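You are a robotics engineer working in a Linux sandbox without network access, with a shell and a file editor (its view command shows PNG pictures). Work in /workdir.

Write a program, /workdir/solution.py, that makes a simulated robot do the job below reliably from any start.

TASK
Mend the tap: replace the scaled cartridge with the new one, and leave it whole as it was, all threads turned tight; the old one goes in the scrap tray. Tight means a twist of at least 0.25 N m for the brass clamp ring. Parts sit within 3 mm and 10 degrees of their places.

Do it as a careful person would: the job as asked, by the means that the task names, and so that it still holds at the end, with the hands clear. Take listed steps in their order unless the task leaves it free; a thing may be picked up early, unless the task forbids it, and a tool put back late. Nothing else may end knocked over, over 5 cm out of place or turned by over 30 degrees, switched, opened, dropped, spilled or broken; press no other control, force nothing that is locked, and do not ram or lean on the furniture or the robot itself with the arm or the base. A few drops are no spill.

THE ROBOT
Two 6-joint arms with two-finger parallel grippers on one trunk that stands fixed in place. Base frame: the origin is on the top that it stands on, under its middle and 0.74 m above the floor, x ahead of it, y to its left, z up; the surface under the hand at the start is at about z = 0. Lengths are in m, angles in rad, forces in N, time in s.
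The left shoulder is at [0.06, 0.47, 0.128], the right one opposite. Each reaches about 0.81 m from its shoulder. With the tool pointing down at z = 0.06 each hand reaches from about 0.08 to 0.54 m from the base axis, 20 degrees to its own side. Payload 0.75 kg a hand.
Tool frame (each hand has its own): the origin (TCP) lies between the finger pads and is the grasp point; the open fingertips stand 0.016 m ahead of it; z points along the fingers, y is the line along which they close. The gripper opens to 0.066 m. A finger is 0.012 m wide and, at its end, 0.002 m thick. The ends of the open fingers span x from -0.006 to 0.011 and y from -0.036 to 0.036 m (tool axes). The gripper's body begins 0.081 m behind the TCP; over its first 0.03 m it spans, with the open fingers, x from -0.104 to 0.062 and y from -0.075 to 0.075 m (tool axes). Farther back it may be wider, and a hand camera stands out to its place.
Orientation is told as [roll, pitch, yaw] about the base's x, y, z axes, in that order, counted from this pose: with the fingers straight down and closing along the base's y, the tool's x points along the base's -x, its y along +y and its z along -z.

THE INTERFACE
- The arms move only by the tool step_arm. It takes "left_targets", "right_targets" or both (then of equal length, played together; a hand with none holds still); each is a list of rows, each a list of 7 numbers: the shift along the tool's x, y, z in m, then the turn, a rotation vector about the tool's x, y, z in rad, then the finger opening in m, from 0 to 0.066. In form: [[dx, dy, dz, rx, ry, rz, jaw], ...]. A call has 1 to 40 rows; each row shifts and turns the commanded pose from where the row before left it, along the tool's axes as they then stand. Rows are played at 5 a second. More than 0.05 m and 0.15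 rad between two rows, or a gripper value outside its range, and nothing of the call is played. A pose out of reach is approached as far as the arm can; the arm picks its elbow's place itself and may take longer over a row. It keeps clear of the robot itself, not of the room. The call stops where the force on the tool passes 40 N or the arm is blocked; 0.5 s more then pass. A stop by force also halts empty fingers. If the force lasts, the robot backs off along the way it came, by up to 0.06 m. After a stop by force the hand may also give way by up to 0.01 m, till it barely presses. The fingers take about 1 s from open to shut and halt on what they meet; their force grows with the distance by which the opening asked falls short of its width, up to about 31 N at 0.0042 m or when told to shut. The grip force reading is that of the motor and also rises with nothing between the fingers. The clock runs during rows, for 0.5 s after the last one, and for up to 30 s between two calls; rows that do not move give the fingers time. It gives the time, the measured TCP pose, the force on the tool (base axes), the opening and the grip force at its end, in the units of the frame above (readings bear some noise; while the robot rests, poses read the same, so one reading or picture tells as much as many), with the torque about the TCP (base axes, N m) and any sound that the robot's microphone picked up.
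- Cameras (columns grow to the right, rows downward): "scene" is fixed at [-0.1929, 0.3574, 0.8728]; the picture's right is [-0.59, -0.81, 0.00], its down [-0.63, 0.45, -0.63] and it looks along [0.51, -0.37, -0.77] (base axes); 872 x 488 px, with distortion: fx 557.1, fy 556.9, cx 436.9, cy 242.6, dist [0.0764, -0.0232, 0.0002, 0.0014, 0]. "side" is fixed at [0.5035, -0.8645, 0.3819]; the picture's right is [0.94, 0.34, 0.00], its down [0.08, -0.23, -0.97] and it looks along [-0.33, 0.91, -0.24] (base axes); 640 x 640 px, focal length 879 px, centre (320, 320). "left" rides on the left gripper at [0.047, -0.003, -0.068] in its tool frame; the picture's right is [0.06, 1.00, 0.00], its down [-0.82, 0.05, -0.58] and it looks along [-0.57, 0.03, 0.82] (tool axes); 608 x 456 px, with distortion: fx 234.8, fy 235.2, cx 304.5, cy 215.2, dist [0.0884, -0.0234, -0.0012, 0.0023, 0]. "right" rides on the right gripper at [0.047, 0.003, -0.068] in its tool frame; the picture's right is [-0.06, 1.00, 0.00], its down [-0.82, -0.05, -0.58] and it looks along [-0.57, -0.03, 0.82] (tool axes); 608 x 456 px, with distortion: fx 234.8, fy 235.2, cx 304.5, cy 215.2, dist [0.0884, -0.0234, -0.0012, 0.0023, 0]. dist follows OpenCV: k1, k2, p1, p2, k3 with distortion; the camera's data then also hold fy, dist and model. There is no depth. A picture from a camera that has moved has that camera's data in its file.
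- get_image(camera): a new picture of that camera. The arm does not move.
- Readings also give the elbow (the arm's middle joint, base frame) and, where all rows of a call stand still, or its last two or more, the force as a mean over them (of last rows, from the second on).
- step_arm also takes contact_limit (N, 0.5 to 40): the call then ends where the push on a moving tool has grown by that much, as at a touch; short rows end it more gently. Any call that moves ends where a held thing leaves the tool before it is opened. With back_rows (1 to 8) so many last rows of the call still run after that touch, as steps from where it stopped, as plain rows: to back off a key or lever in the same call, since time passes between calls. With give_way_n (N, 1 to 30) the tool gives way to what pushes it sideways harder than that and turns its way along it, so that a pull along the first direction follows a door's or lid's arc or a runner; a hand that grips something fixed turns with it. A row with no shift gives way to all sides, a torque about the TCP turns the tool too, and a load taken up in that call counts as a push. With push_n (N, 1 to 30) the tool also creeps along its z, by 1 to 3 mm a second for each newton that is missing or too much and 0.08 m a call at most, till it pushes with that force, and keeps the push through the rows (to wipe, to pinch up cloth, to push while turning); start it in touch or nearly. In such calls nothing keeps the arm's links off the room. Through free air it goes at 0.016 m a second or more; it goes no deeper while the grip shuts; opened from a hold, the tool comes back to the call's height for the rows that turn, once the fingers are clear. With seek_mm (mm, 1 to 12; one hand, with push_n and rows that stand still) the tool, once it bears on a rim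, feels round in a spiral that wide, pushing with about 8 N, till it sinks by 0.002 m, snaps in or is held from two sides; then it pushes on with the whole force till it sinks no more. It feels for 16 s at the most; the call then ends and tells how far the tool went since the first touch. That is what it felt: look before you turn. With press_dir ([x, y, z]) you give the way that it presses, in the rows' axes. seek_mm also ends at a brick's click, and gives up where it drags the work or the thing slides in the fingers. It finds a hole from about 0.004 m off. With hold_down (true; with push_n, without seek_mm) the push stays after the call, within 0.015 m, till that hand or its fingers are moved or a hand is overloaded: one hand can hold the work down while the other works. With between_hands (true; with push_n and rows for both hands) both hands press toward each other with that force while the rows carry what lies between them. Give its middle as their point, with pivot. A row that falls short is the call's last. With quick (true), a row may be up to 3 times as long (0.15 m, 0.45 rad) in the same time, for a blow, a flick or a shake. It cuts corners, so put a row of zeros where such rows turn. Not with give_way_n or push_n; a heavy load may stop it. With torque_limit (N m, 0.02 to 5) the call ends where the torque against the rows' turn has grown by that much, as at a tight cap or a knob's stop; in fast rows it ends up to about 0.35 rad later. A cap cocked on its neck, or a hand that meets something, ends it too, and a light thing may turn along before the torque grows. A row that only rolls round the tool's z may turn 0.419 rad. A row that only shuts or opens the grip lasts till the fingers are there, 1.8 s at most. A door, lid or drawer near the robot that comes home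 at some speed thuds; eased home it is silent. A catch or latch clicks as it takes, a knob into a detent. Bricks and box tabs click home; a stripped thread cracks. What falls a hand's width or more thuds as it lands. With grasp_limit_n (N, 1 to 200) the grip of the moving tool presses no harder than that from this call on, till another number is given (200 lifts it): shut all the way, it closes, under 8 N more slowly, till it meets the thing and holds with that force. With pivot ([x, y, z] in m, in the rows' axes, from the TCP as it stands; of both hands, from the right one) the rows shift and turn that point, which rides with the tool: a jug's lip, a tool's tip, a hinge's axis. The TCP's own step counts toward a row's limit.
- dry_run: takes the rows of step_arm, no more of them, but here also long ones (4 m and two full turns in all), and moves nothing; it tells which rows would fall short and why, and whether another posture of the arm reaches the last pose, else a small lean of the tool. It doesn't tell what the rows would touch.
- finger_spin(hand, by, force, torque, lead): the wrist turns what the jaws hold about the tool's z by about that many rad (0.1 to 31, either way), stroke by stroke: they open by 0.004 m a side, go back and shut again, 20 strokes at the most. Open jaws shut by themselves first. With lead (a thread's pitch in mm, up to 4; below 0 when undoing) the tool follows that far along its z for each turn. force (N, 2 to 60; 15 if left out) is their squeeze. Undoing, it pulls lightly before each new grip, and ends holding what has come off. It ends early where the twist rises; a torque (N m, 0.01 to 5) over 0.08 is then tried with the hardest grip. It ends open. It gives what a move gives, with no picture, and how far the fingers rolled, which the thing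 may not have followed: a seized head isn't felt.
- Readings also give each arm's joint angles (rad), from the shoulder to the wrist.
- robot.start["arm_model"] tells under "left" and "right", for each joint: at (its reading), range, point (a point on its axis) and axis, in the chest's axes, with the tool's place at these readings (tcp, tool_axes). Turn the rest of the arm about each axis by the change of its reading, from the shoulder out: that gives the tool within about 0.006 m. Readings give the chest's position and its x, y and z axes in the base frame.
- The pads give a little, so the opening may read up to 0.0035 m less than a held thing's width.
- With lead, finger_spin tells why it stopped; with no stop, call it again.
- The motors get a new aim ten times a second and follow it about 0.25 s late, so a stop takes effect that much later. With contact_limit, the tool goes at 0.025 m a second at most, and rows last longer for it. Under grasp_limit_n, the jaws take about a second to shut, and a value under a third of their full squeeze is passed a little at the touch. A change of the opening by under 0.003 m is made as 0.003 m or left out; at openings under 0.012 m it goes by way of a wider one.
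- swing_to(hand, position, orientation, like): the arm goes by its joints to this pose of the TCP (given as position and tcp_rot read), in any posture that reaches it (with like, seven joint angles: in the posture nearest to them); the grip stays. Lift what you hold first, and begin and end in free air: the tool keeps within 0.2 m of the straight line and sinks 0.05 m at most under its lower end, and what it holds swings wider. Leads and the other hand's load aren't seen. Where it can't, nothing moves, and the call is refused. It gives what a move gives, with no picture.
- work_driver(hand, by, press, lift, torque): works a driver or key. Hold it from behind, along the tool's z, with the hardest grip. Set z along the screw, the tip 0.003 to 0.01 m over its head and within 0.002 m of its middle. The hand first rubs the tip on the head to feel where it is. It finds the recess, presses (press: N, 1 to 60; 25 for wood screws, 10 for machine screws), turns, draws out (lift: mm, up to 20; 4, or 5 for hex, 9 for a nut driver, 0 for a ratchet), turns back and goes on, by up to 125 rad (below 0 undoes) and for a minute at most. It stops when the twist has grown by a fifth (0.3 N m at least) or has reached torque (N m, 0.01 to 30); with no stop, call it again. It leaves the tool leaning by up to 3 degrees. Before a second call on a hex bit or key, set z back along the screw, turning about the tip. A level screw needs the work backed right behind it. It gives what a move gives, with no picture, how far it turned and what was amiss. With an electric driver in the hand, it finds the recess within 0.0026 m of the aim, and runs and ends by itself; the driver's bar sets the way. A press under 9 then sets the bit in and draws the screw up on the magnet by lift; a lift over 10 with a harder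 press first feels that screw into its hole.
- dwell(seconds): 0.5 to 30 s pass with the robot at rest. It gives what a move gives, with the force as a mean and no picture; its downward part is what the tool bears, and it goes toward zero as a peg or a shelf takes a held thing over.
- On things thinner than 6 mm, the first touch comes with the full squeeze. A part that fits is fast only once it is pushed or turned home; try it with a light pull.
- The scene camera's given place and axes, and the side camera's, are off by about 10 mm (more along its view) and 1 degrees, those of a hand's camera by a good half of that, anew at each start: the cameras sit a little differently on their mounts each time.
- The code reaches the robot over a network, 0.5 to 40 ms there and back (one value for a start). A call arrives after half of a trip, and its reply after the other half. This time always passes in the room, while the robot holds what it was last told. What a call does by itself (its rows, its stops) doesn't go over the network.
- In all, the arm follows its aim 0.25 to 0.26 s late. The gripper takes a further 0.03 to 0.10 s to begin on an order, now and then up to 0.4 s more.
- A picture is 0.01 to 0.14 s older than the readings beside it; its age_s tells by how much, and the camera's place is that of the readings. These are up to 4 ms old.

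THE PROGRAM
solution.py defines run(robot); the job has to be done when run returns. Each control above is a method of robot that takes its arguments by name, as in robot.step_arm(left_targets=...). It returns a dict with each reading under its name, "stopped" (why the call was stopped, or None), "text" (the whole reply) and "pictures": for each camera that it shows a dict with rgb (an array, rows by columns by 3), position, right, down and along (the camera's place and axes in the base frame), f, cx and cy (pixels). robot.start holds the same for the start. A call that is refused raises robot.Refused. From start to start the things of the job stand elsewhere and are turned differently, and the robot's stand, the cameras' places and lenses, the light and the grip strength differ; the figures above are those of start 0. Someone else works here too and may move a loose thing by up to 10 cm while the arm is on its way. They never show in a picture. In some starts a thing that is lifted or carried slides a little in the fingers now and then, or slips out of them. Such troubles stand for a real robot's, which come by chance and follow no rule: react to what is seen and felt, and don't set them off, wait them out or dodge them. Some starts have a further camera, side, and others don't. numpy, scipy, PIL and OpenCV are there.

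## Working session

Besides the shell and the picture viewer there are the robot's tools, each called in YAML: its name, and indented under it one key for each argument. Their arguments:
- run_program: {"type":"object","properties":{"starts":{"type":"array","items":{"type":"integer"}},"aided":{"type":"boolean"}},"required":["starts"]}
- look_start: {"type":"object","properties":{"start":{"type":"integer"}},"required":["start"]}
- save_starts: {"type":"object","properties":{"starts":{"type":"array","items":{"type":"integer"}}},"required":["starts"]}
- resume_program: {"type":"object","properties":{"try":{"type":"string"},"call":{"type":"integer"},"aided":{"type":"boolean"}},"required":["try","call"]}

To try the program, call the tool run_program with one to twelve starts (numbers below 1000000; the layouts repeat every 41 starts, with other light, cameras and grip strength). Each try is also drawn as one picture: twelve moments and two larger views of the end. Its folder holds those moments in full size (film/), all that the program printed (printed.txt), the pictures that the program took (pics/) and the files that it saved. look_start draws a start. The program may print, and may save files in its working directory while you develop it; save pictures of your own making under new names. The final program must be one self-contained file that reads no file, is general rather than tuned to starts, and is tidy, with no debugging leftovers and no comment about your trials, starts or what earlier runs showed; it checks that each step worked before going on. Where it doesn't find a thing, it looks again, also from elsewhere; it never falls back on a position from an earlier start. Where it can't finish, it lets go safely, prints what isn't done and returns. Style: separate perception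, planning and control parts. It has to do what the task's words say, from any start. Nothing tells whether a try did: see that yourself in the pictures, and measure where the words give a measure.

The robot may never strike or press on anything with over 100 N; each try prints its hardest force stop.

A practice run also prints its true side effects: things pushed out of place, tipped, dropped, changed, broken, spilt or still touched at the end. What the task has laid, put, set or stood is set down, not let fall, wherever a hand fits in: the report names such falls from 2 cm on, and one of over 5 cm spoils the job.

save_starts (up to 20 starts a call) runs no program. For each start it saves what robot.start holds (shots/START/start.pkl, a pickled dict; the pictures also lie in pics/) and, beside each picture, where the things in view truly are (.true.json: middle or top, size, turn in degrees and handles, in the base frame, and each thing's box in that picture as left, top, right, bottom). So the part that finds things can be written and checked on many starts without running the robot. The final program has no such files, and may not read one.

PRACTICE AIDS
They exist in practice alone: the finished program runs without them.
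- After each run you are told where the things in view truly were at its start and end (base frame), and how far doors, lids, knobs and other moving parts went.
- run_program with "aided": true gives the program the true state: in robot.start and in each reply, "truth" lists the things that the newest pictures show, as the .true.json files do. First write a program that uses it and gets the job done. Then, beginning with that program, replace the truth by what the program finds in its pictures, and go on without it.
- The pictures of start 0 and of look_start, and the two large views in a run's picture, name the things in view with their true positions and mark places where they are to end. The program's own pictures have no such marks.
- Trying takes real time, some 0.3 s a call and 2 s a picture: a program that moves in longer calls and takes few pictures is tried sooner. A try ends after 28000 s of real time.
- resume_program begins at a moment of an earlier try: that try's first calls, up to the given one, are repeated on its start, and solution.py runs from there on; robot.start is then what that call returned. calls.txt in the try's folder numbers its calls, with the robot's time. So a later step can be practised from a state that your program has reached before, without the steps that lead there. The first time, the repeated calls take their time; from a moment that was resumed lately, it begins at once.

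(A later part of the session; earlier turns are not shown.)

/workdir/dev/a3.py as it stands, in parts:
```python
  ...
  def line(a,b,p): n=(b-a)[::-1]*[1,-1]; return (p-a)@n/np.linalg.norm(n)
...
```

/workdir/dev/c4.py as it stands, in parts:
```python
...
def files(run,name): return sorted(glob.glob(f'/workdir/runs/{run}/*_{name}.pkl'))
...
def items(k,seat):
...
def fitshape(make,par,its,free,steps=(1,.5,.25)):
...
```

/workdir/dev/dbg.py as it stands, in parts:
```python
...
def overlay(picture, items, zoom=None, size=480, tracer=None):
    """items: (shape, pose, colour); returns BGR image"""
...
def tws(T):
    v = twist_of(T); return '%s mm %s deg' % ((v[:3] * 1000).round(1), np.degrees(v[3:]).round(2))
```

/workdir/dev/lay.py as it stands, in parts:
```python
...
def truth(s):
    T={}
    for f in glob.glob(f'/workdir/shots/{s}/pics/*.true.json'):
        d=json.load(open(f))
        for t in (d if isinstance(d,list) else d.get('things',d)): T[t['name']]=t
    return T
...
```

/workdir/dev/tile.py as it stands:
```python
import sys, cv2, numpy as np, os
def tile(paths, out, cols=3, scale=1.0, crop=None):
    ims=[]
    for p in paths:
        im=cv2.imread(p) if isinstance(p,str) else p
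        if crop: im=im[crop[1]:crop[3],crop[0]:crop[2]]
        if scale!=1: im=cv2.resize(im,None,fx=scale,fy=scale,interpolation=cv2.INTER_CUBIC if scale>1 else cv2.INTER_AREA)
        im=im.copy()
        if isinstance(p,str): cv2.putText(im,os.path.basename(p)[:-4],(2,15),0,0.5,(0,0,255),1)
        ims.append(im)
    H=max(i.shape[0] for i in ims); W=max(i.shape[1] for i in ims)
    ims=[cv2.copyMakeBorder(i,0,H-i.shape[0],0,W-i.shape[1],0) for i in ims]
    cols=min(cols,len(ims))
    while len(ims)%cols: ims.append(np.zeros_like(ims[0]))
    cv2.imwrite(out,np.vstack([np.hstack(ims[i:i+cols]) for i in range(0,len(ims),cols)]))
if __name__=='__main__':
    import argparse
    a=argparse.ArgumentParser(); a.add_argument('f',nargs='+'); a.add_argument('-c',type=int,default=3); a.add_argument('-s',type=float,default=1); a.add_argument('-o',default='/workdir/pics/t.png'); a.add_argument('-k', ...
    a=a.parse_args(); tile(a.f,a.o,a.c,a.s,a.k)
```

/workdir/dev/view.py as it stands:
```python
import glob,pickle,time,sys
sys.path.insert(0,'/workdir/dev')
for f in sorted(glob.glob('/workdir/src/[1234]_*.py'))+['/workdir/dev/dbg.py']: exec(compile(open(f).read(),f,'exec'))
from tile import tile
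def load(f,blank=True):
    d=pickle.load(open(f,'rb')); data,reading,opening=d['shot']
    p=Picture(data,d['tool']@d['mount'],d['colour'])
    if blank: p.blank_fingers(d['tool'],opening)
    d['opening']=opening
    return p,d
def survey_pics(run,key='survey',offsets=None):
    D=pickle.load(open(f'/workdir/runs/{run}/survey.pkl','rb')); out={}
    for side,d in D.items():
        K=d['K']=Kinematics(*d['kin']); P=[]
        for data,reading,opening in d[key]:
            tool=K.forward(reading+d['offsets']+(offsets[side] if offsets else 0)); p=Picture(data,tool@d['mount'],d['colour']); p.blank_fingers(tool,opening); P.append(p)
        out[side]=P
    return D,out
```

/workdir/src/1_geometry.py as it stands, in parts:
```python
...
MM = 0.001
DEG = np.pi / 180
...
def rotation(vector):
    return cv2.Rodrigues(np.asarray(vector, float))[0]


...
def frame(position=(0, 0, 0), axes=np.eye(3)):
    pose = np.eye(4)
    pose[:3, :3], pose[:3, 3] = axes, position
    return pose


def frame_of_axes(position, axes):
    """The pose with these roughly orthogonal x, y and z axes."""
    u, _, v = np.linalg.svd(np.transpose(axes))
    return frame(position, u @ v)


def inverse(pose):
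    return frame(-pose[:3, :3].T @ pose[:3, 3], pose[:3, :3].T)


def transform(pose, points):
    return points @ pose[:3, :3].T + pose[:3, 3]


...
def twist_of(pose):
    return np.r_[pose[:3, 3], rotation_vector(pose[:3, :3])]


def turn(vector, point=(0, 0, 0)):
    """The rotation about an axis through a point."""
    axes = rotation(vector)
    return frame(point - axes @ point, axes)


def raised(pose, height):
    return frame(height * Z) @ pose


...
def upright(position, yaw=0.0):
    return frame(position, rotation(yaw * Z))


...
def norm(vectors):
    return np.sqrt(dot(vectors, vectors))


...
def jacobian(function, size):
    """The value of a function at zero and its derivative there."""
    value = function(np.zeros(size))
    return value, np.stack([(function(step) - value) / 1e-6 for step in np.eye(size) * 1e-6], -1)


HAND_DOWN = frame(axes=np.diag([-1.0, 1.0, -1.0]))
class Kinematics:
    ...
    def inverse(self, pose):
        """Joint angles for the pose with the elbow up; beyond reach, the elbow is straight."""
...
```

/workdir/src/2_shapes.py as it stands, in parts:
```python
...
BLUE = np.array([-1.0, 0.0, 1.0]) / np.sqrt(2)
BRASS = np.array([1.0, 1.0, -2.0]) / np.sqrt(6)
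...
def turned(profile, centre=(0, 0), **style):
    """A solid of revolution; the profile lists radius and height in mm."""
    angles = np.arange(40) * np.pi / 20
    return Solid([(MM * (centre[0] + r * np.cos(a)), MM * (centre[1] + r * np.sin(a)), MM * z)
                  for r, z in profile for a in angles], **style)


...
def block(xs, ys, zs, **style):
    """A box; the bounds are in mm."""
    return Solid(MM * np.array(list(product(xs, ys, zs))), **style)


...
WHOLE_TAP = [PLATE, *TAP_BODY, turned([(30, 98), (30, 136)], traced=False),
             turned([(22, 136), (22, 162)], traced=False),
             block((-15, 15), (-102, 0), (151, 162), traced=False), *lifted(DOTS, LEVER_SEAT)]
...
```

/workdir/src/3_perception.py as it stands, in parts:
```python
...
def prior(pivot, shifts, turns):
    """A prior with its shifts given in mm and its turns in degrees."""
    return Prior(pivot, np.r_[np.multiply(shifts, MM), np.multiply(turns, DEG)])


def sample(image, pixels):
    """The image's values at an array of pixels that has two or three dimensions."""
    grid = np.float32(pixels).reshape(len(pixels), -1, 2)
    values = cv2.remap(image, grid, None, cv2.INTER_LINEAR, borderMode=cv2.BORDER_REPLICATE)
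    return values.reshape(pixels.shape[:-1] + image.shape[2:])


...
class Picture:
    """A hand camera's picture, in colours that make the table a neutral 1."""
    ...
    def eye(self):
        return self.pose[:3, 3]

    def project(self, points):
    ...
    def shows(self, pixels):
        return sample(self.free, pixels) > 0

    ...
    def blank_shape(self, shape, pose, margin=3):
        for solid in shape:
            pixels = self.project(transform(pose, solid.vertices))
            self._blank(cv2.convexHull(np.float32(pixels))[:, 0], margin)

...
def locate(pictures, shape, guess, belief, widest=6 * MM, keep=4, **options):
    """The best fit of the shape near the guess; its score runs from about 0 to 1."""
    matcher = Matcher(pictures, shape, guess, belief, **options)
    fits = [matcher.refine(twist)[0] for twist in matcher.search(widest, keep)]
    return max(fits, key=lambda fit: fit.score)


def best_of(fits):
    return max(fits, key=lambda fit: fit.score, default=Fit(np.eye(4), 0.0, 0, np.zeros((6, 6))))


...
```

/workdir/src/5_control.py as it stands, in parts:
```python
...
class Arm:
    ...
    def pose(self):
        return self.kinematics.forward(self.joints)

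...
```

View /workdir/pics/t.png

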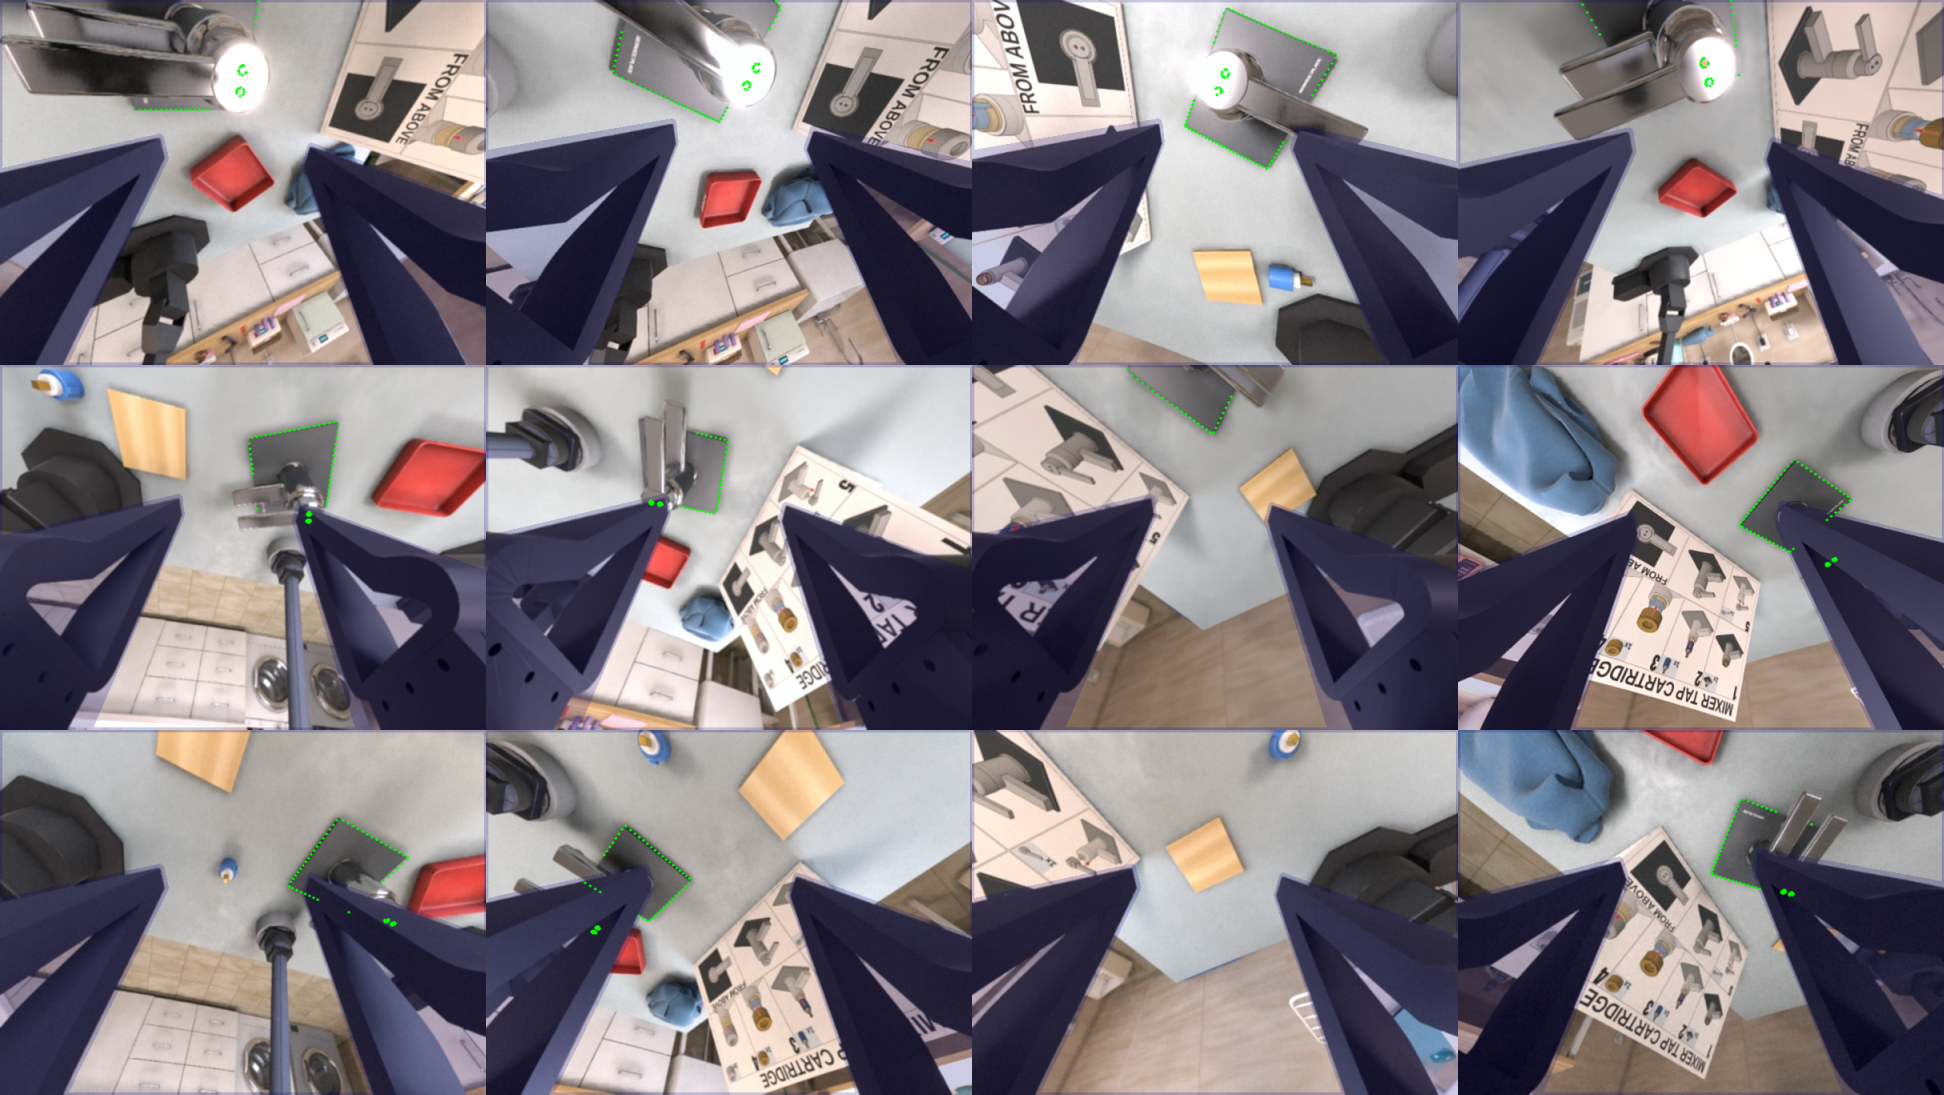

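```bash
cd /workdir; cat > dev/c6.py <<'E'
exec(open('/workdir/dev/view.py').read())
from lay import truth
def align(kins,taps):
    def poses(a): return [turn(K.axes[0]*x,K.points[0])@T for K,x,T in zip(kins,a,taps)]
    def miss(a):
        A,B=poses(a); return np.r_[twist_of(inverse(A)@B)[[0,1,5]]/[1*MM,1*MM,.3*DEG], a/(1.5*DEG)]
    a=np.zeros(2)
    for _ in range(3):
        m,J=jacobian(lambda s:miss(a+s),2); a=a-np.linalg.lstsq(J,m,rcond=None)[0]
    return a,miss(a),poses(a)
CELL=5*MM
gx,gy=np.meshgrid(np.arange(0.7,-0.1,-CELL),np.arange(0.7,-0.7,-CELL),indexing='ij'); G=np.dstack([gx,gy,0*gx])
def plain(p):
    c=p.colours; grey=c.mean(-1); hue=norm(c/np.maximum(grey,.05)[...,None]-1)
    g=cv2.GaussianBlur(np.log(grey+.1),(0,0),.8); e=np.hypot(cv2.Sobel(g,-1,1,0),cv2.Sobel(g,-1,0,1))/8
    return cv2.erode(np.uint8((cv2.blur(hue,(3,3))<.11)&(grey>.45)&(e<.035)),np.ones((3,3)))
if __name__=='__main__':
  ims=[]
  for s in (3,5,6,8,11,12,15,20,26,32,33,37):
    run=f'018_start{s}'; D,P=survey_pics(run); sides=['left','right']
    a,m,T=align([D[k]['K'] for k in sides],[D[k]['tap'] for k in sides])
    t=D['left']['truth']['spare basin tap']; y=np.radians(t['yaw']); TT=upright(np.r_[t['centre'][:2],0]+rotation(y*Z)@(0,.02,0),y)
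    print(s,np.degrees(a).round(2),m.round(1),tws(inverse(TT)@T[0]))
    off={k:np.r_[x,0,0,0,0,0] for k,x in zip(sides,a)}; pics=[]
    for key in('survey','cal'):
        D,P=survey_pics(run,key,off); pics+=P['left']+P['right']
    seen=np.zeros(gx.shape); good=np.zeros(gx.shape); cols=[]
    for p in pics:
        p.blank_shape(WHOLE_TAP[1:],T[0]); px=p.project(G); sh=p.shows(px)&(norm((G-p.eye)[...,:2])<1.3*p.eye[2])
        seen+=sh; good+=sh&(sample(plain(p),px)>0); cols.append(np.where(sh[...,None],sample(p.colours,px),np.nan))
    im=np.clip(np.nan_to_num(np.nanmedian(cols,0))*190,0,255).astype(np.uint8)[...,::-1].copy()
    free=(good>=2)&(good>=.6*seen); im2=im.copy(); im2[free]=im2[free]*.5+(0,100,0)
    tr=truth(s)
    for n,t in tr.items():
        if n in('tap leaflet','new cartridge','scrap tray','cartridge board'):
            c=t['centre']; aa=np.radians(t['yaw']); sx,sy=t['size'][:2]; R=rotation(aa*Z)[:2,:2]
            pts=[(0.7-(np.array(c[:2])+R@[i*sx/2,j*sy/2])[::-1])/CELL for i,j in((-1,-1),(1,-1),(1,1),(-1,1))]; cv2.polylines(im2,[np.int32(np.round(pts))],True,(255,0,255),1)
    ims.append(np.vstack([im,im2]))
  tile(ims,'/workdir/pics/t.png',4,1.6)
E
python dev/c6.py 2>/dev/null
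```

```text
3 [-0.17 -1.76] [-2.3 -1.1 -2.3 -0.1 -1.2] [1.2 4.7 0. ] mm [ 0.    0.   -0.73] deg
5 [-0.95 -0.01] [ 0.9  0.   0.8 -0.6 -0. ] [-2.9  6.7  0. ] mm [0.   0.   0.06] deg
6 [-1.07  0.62] [-0.8 -1.8 -1.3 -0.7  0.4] [ 3.4 -0.9  0. ] mm [0.   0.   0.28] deg
8 [-0.34 -1.2 ] [-1.3  1.6 -2.7 -0.2 -0.8] [ 0.8 -2.8  0. ] mm [0.   0.   0.14] deg
11 [-0.26 -0.39] [-0.1 -0.  -0.  -0.2 -0.3] [-1.3  1.3  0. ] mm [0.   0.   0.55] deg
12 [-0.29 -1.69] [-0.7  0.3 -0.9 -0.2 -1.1] [-0.3  3.4  0. ] mm [0.   0.   0.14] deg
15 [ 0.81 -1.28] [-3.   1.1 -2.5  0.5 -0.9] [ 1.4 -3.2  0. ] mm [ 0.    0.   -0.48] deg
20 [-0.64  0.08] [-0.   0.   0.  -0.4  0.1] [3.5 0.1 0. ] mm [0.   0.   0.16] deg
26 [-0.   -1.71] [-2.8  1.6 -2.3 -0.  -1.1] [-0.2 -4.6  0. ] mm [ 0.    0.   -0.37] deg
32 [-1.46  0.01] [-1.8 -0.2 -2.5 -1.   0. ] [ 0.7 -0.4  0. ] mm [0.   0.   0.85] deg
33 [0.52 0.69] [2.1 1.8 2.2 0.3 0.5] [-5.5 -0.4  0. ] mm [0.   0.   0.45] deg
37 [ 0.28 -0.74] [-1.3 -0.  -1.8  0.2 -0.5] [-2.6 -7.5  0. ] mm [ 0.    0.   -0.25] deg
```

View /workdir/pics/t.png

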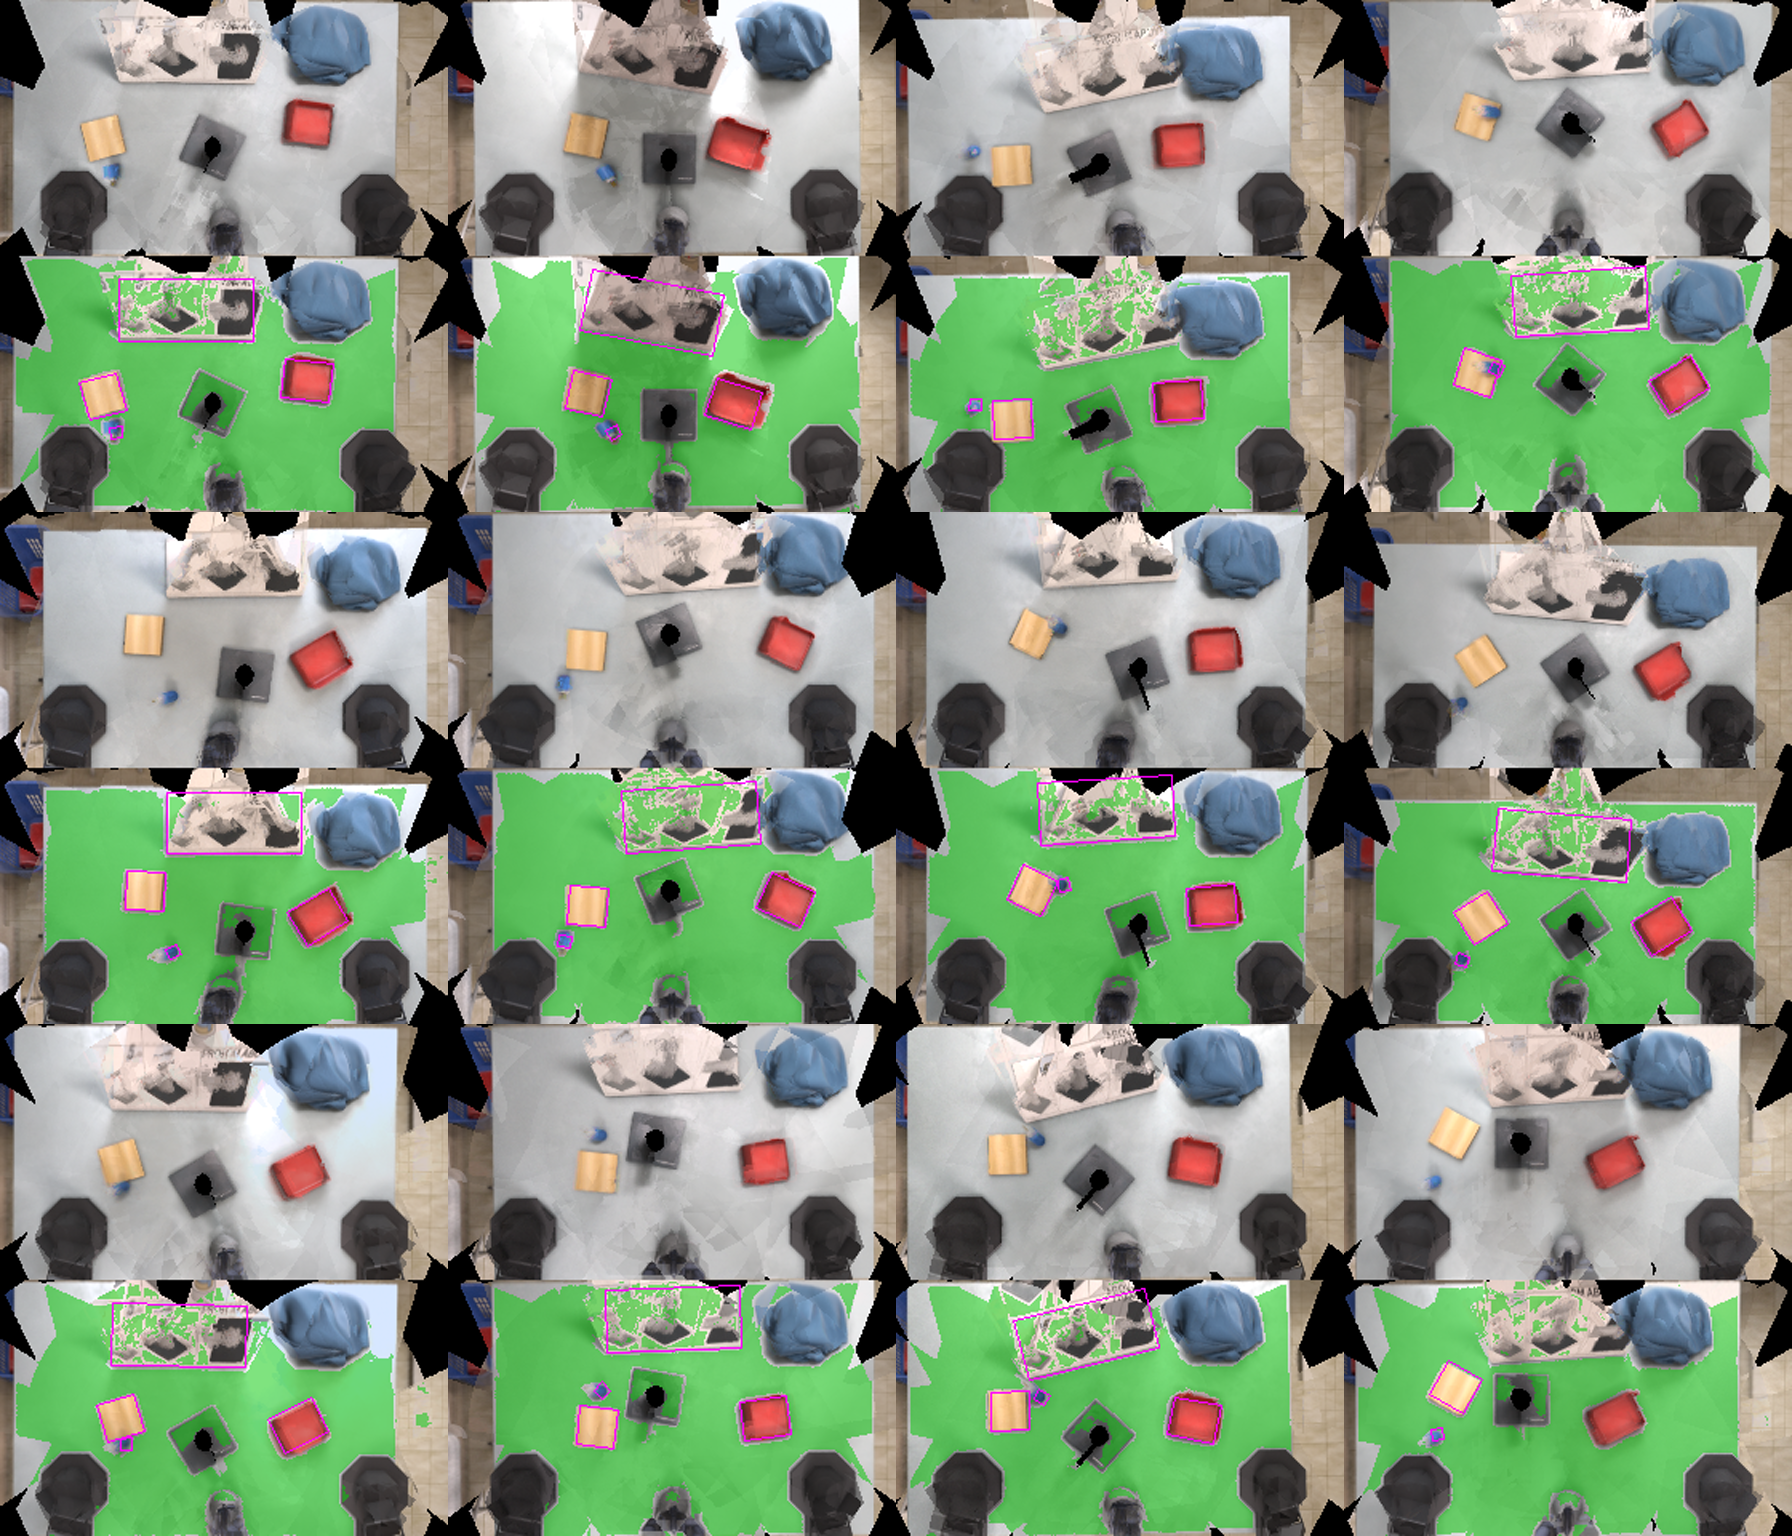

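```bash
cd /workdir; cat > dev/c7.py <<'E'
exec(open('/workdir/dev/c4.py').read().split('which=')[0])
WHITE=np.array([1,1,1.])/3**.5
def cart(P): return [turned([(17.5,P['c']),(17.5,P['h'])],creases=True,tint=BLUE),turned([(P['r'],P['h']),(P['r'],P['h2'])],creases=True),block((-P['s'],P['s']),(-P['s'],P['s']),(P['h2'],P['h3']),creases=True,tint=BRASS),block((17,20.5),(-P['l'],P['l']),(P['l0'],P['l1']),creases=True,tint=BLUE)]
par=dict(c=0,h=38,r=11,h2=48,s=4.5,h3=68,l=3.75,l0=20,l1=38)
its=[]
for s in (6,8,11,20,32,33,37):
    D=pickle.load(open(f'/workdir/runs/018_start{s}/survey.pkl','rb'))['left']
    for f in files(f'018_start{s}','close')[4:6]:
        p,d=load(f); t=d['truth']['new cartridge']; y=np.radians(t['yaw']); T=upright(np.r_[t['centre'][:2],t['foot_top_z'][0]]-rotation(y*Z)@(.0015,0,0),y)
        fit=locate([p],cart(par),T,prior(raised(T,.03),(5,5,.3),(.3,.3,2))); print(s,round(fit.score,2),tws(inverse(T)@fit.pose)); its.append((p,fit.pose))
for s in (3,5,12):
    for f in files(f'018_start{s}','close')[4:6]:
        p,d=load(f); t=d['truth']['new cartridge']; c=np.r_[t['centre'][:2],.0175]
        fit=best_of(locate([p],cart(par),upright(c,a)@turn(np.pi/2*X)@upright(-.034*Z,b),prior(frame(c),(5,5,.3),(1,1,15)),keep=2) for a in np.arange(8)*np.pi/4 for b in (0,np.pi))
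        T=fit.pose; fit=best_of(locate([p],cart(par),T@upright(0*Z,b),prior(T@frame(.03*Z),(1,1,1),(1,1,10)),keep=2) for b in np.arange(12)*np.pi/6)
        print(s,round(fit.score,2),fit.pose[:3,0].round(2),fit.pose[:3,2].round(2)); its.append((p,fit.pose))
par,its=fitshape(cart,par,its,['h','r','h2','s','h3','l','l0','l1','c'])
tile([overlay(p,[(cart(par),T,(0,255,0))],True,300) for p,T in its],f'/workdir/pics/t.png',5)
E
python dev/c7.py
```

```text
6 0.41 [ 4.2 -5.7  0. ] mm [ 0.    0.05 -0.13] deg
6 0.43 [ 3.7 -5.6  0. ] mm [ 0.   -0.06 -0.02] deg
8 0.46 [ 4.4  0.9 -0. ] mm [-0.03  0.06  0.02] deg
8 0.4 [ 4.1  0.5 -0.1] mm [-0.09 -0.11  0.2 ] deg
11 0.44 [-0.1 -1.2 -0. ] mm [ 0.15 -0.12  0.37] deg
11 0.47 [-0.3 -0.3 -0. ] mm [-0.06  0.1   0.08] deg
20 0.47 [ 1.4  4.1 -0. ] mm [ 0.1   0.06 -0.02] deg
20 0.42 [ 1.2  4.2 -0. ] mm [-0.14 -0.07 -0.41] deg
32 0.43 [  1.3 -11.2   0. ] mm [0.07 0.15 0.04] deg
32 0.32 [  1.7 -10.7   0. ] mm [-0.07  0.05 -0.46] deg
33 0.44 [-7.4  0.5 -0. ] mm [0.01 0.07 0.31] deg
33 0.44 [-8.6  0.6 -0.1] mm [-0.09 -0.08  0.3 ] deg
37 0.44 [-7.2  4.3  0. ] mm [ 0.15 -0.    0.34] deg
37 0.45 [-6.9  5.1 -0. ] mm [-0.12 -0.   -0.25] deg
3 0.49 [-0.09  0.99 -0.12] [-1.   -0.09  0.01]
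3 0.57 [-0.08  0.99 -0.15] [-1.   -0.08 -0.01]
5 0.44 [ 0.51 -0.84  0.19] [-0.86 -0.52  0.01]
5 0.46 [ 0.44 -0.7  -0.56] [-0.85 -0.53 -0.  ]
12 0.46 [0.14 0.98 0.14] [-0.99  0.14 -0.01]
12 0.49 [ 0.04  0.36 -0.93] [-0.99  0.17  0.02]
0.475 {'c': 0, 'h': 38, 'r': 11, 'h2': 49, 's': 4.5, 'h3': 68, 'l': 3.75, 'l0': 19, 'l1': 36}
0.557 {'c': 0, 'h': 37.5, 'r': 11.5, 'h2': 49, 's': 4.0, 'h3': 68, 'l': 3.75, 'l0': 18.5, 'l1': 36}
0.567 {'c': 0, 'h': 37.75, 'r': 11.5, 'h2': 49, 's': 4.25, 'h3': 67.75, 'l': 4.0, 'l0': 18.75, 'l1': 36}
```

View /workdir/pics/t.png

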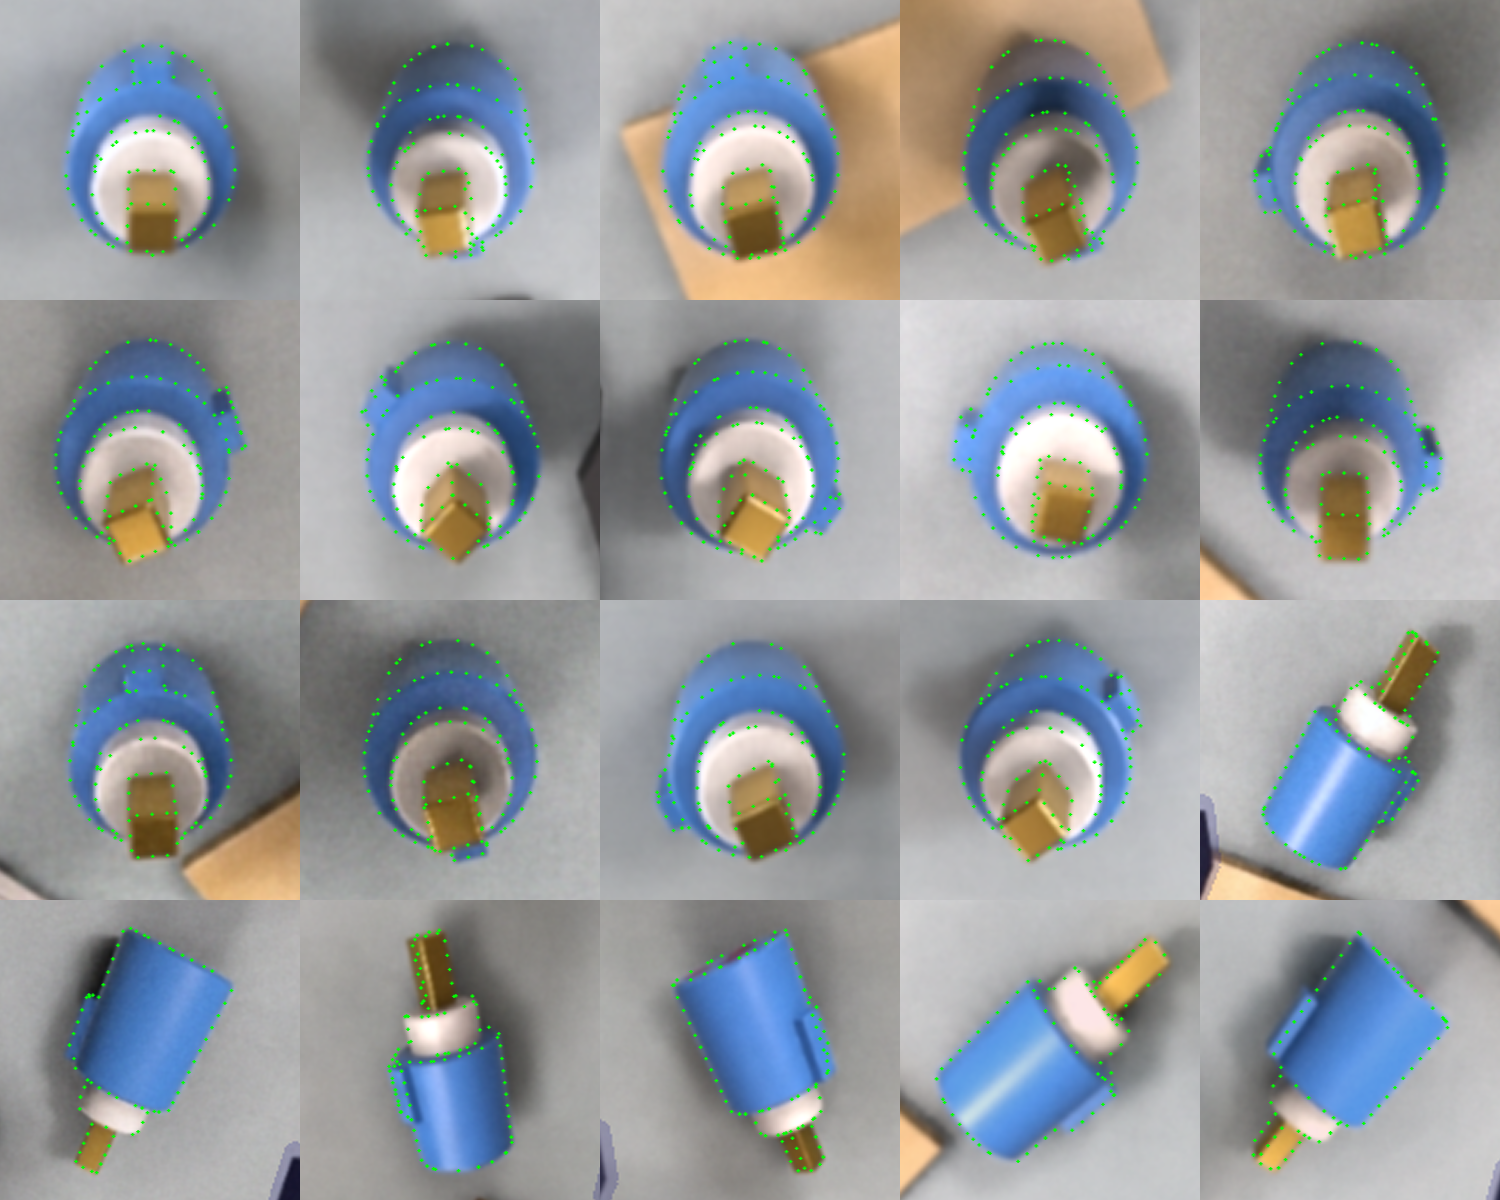

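```bash
cd /workdir; cat > dev/c8.py <<'E'
exec(open('/workdir/dev/view.py').read())
ims=[]
for s in range(60):
    st=pickle.load(open(f'/workdir/shots/{s}/start.pkl','rb'))
    if 'side' not in st['pictures']: continue
    d=st['pictures']['side']; p=Picture(d,frame_of_axes(d['position'],[d[k] for k in('right','down','along')]),np.ones(3)*200)
    T=frame(st['right_position'])@HAND_DOWN
    px=p.project(T[:3,3]-.07*T[:3,2])
    if not(150<px[0]<490 and 100<px[1]<500): continue
    im=np.ascontiguousarray((255*(d['rgb'][...,::-1]/255)**.6).astype(np.uint8))
    for solid in [block((-104,62),(-75,75),(-111,-81),creases=True),block((-6,11),(-36,36),(15,16),creases=True)]:
        for a,b in solid.ends: cv2.line(im,*[tuple(np.int32(p.project(transform(T,q)))) for q in(a,b)],(0,255,0),1)
    x,y=np.int32(px); im=cv2.copyMakeBorder(im,200,200,200,200,0)[y+20:y+340,x+20:x+380]; ims.append(cv2.resize(im,None,fx=1.5,fy=1.5)); print(s,d['position'])
    if len(ims)==6: break
tile(ims,'/workdir/pics/t.png',3)
E
python dev/c8.py
```

```text
2 [-0.9518  0.8568  0.7841]
3 [-0.3263 -0.6092  0.5373]
5 [-0.3301  0.9747  0.5465]
6 [-1.2781  1.4458  0.9554]
8 [-0.3108  0.4909  0.4457]
9 [-0.6109  0.6506  0.6311]
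```

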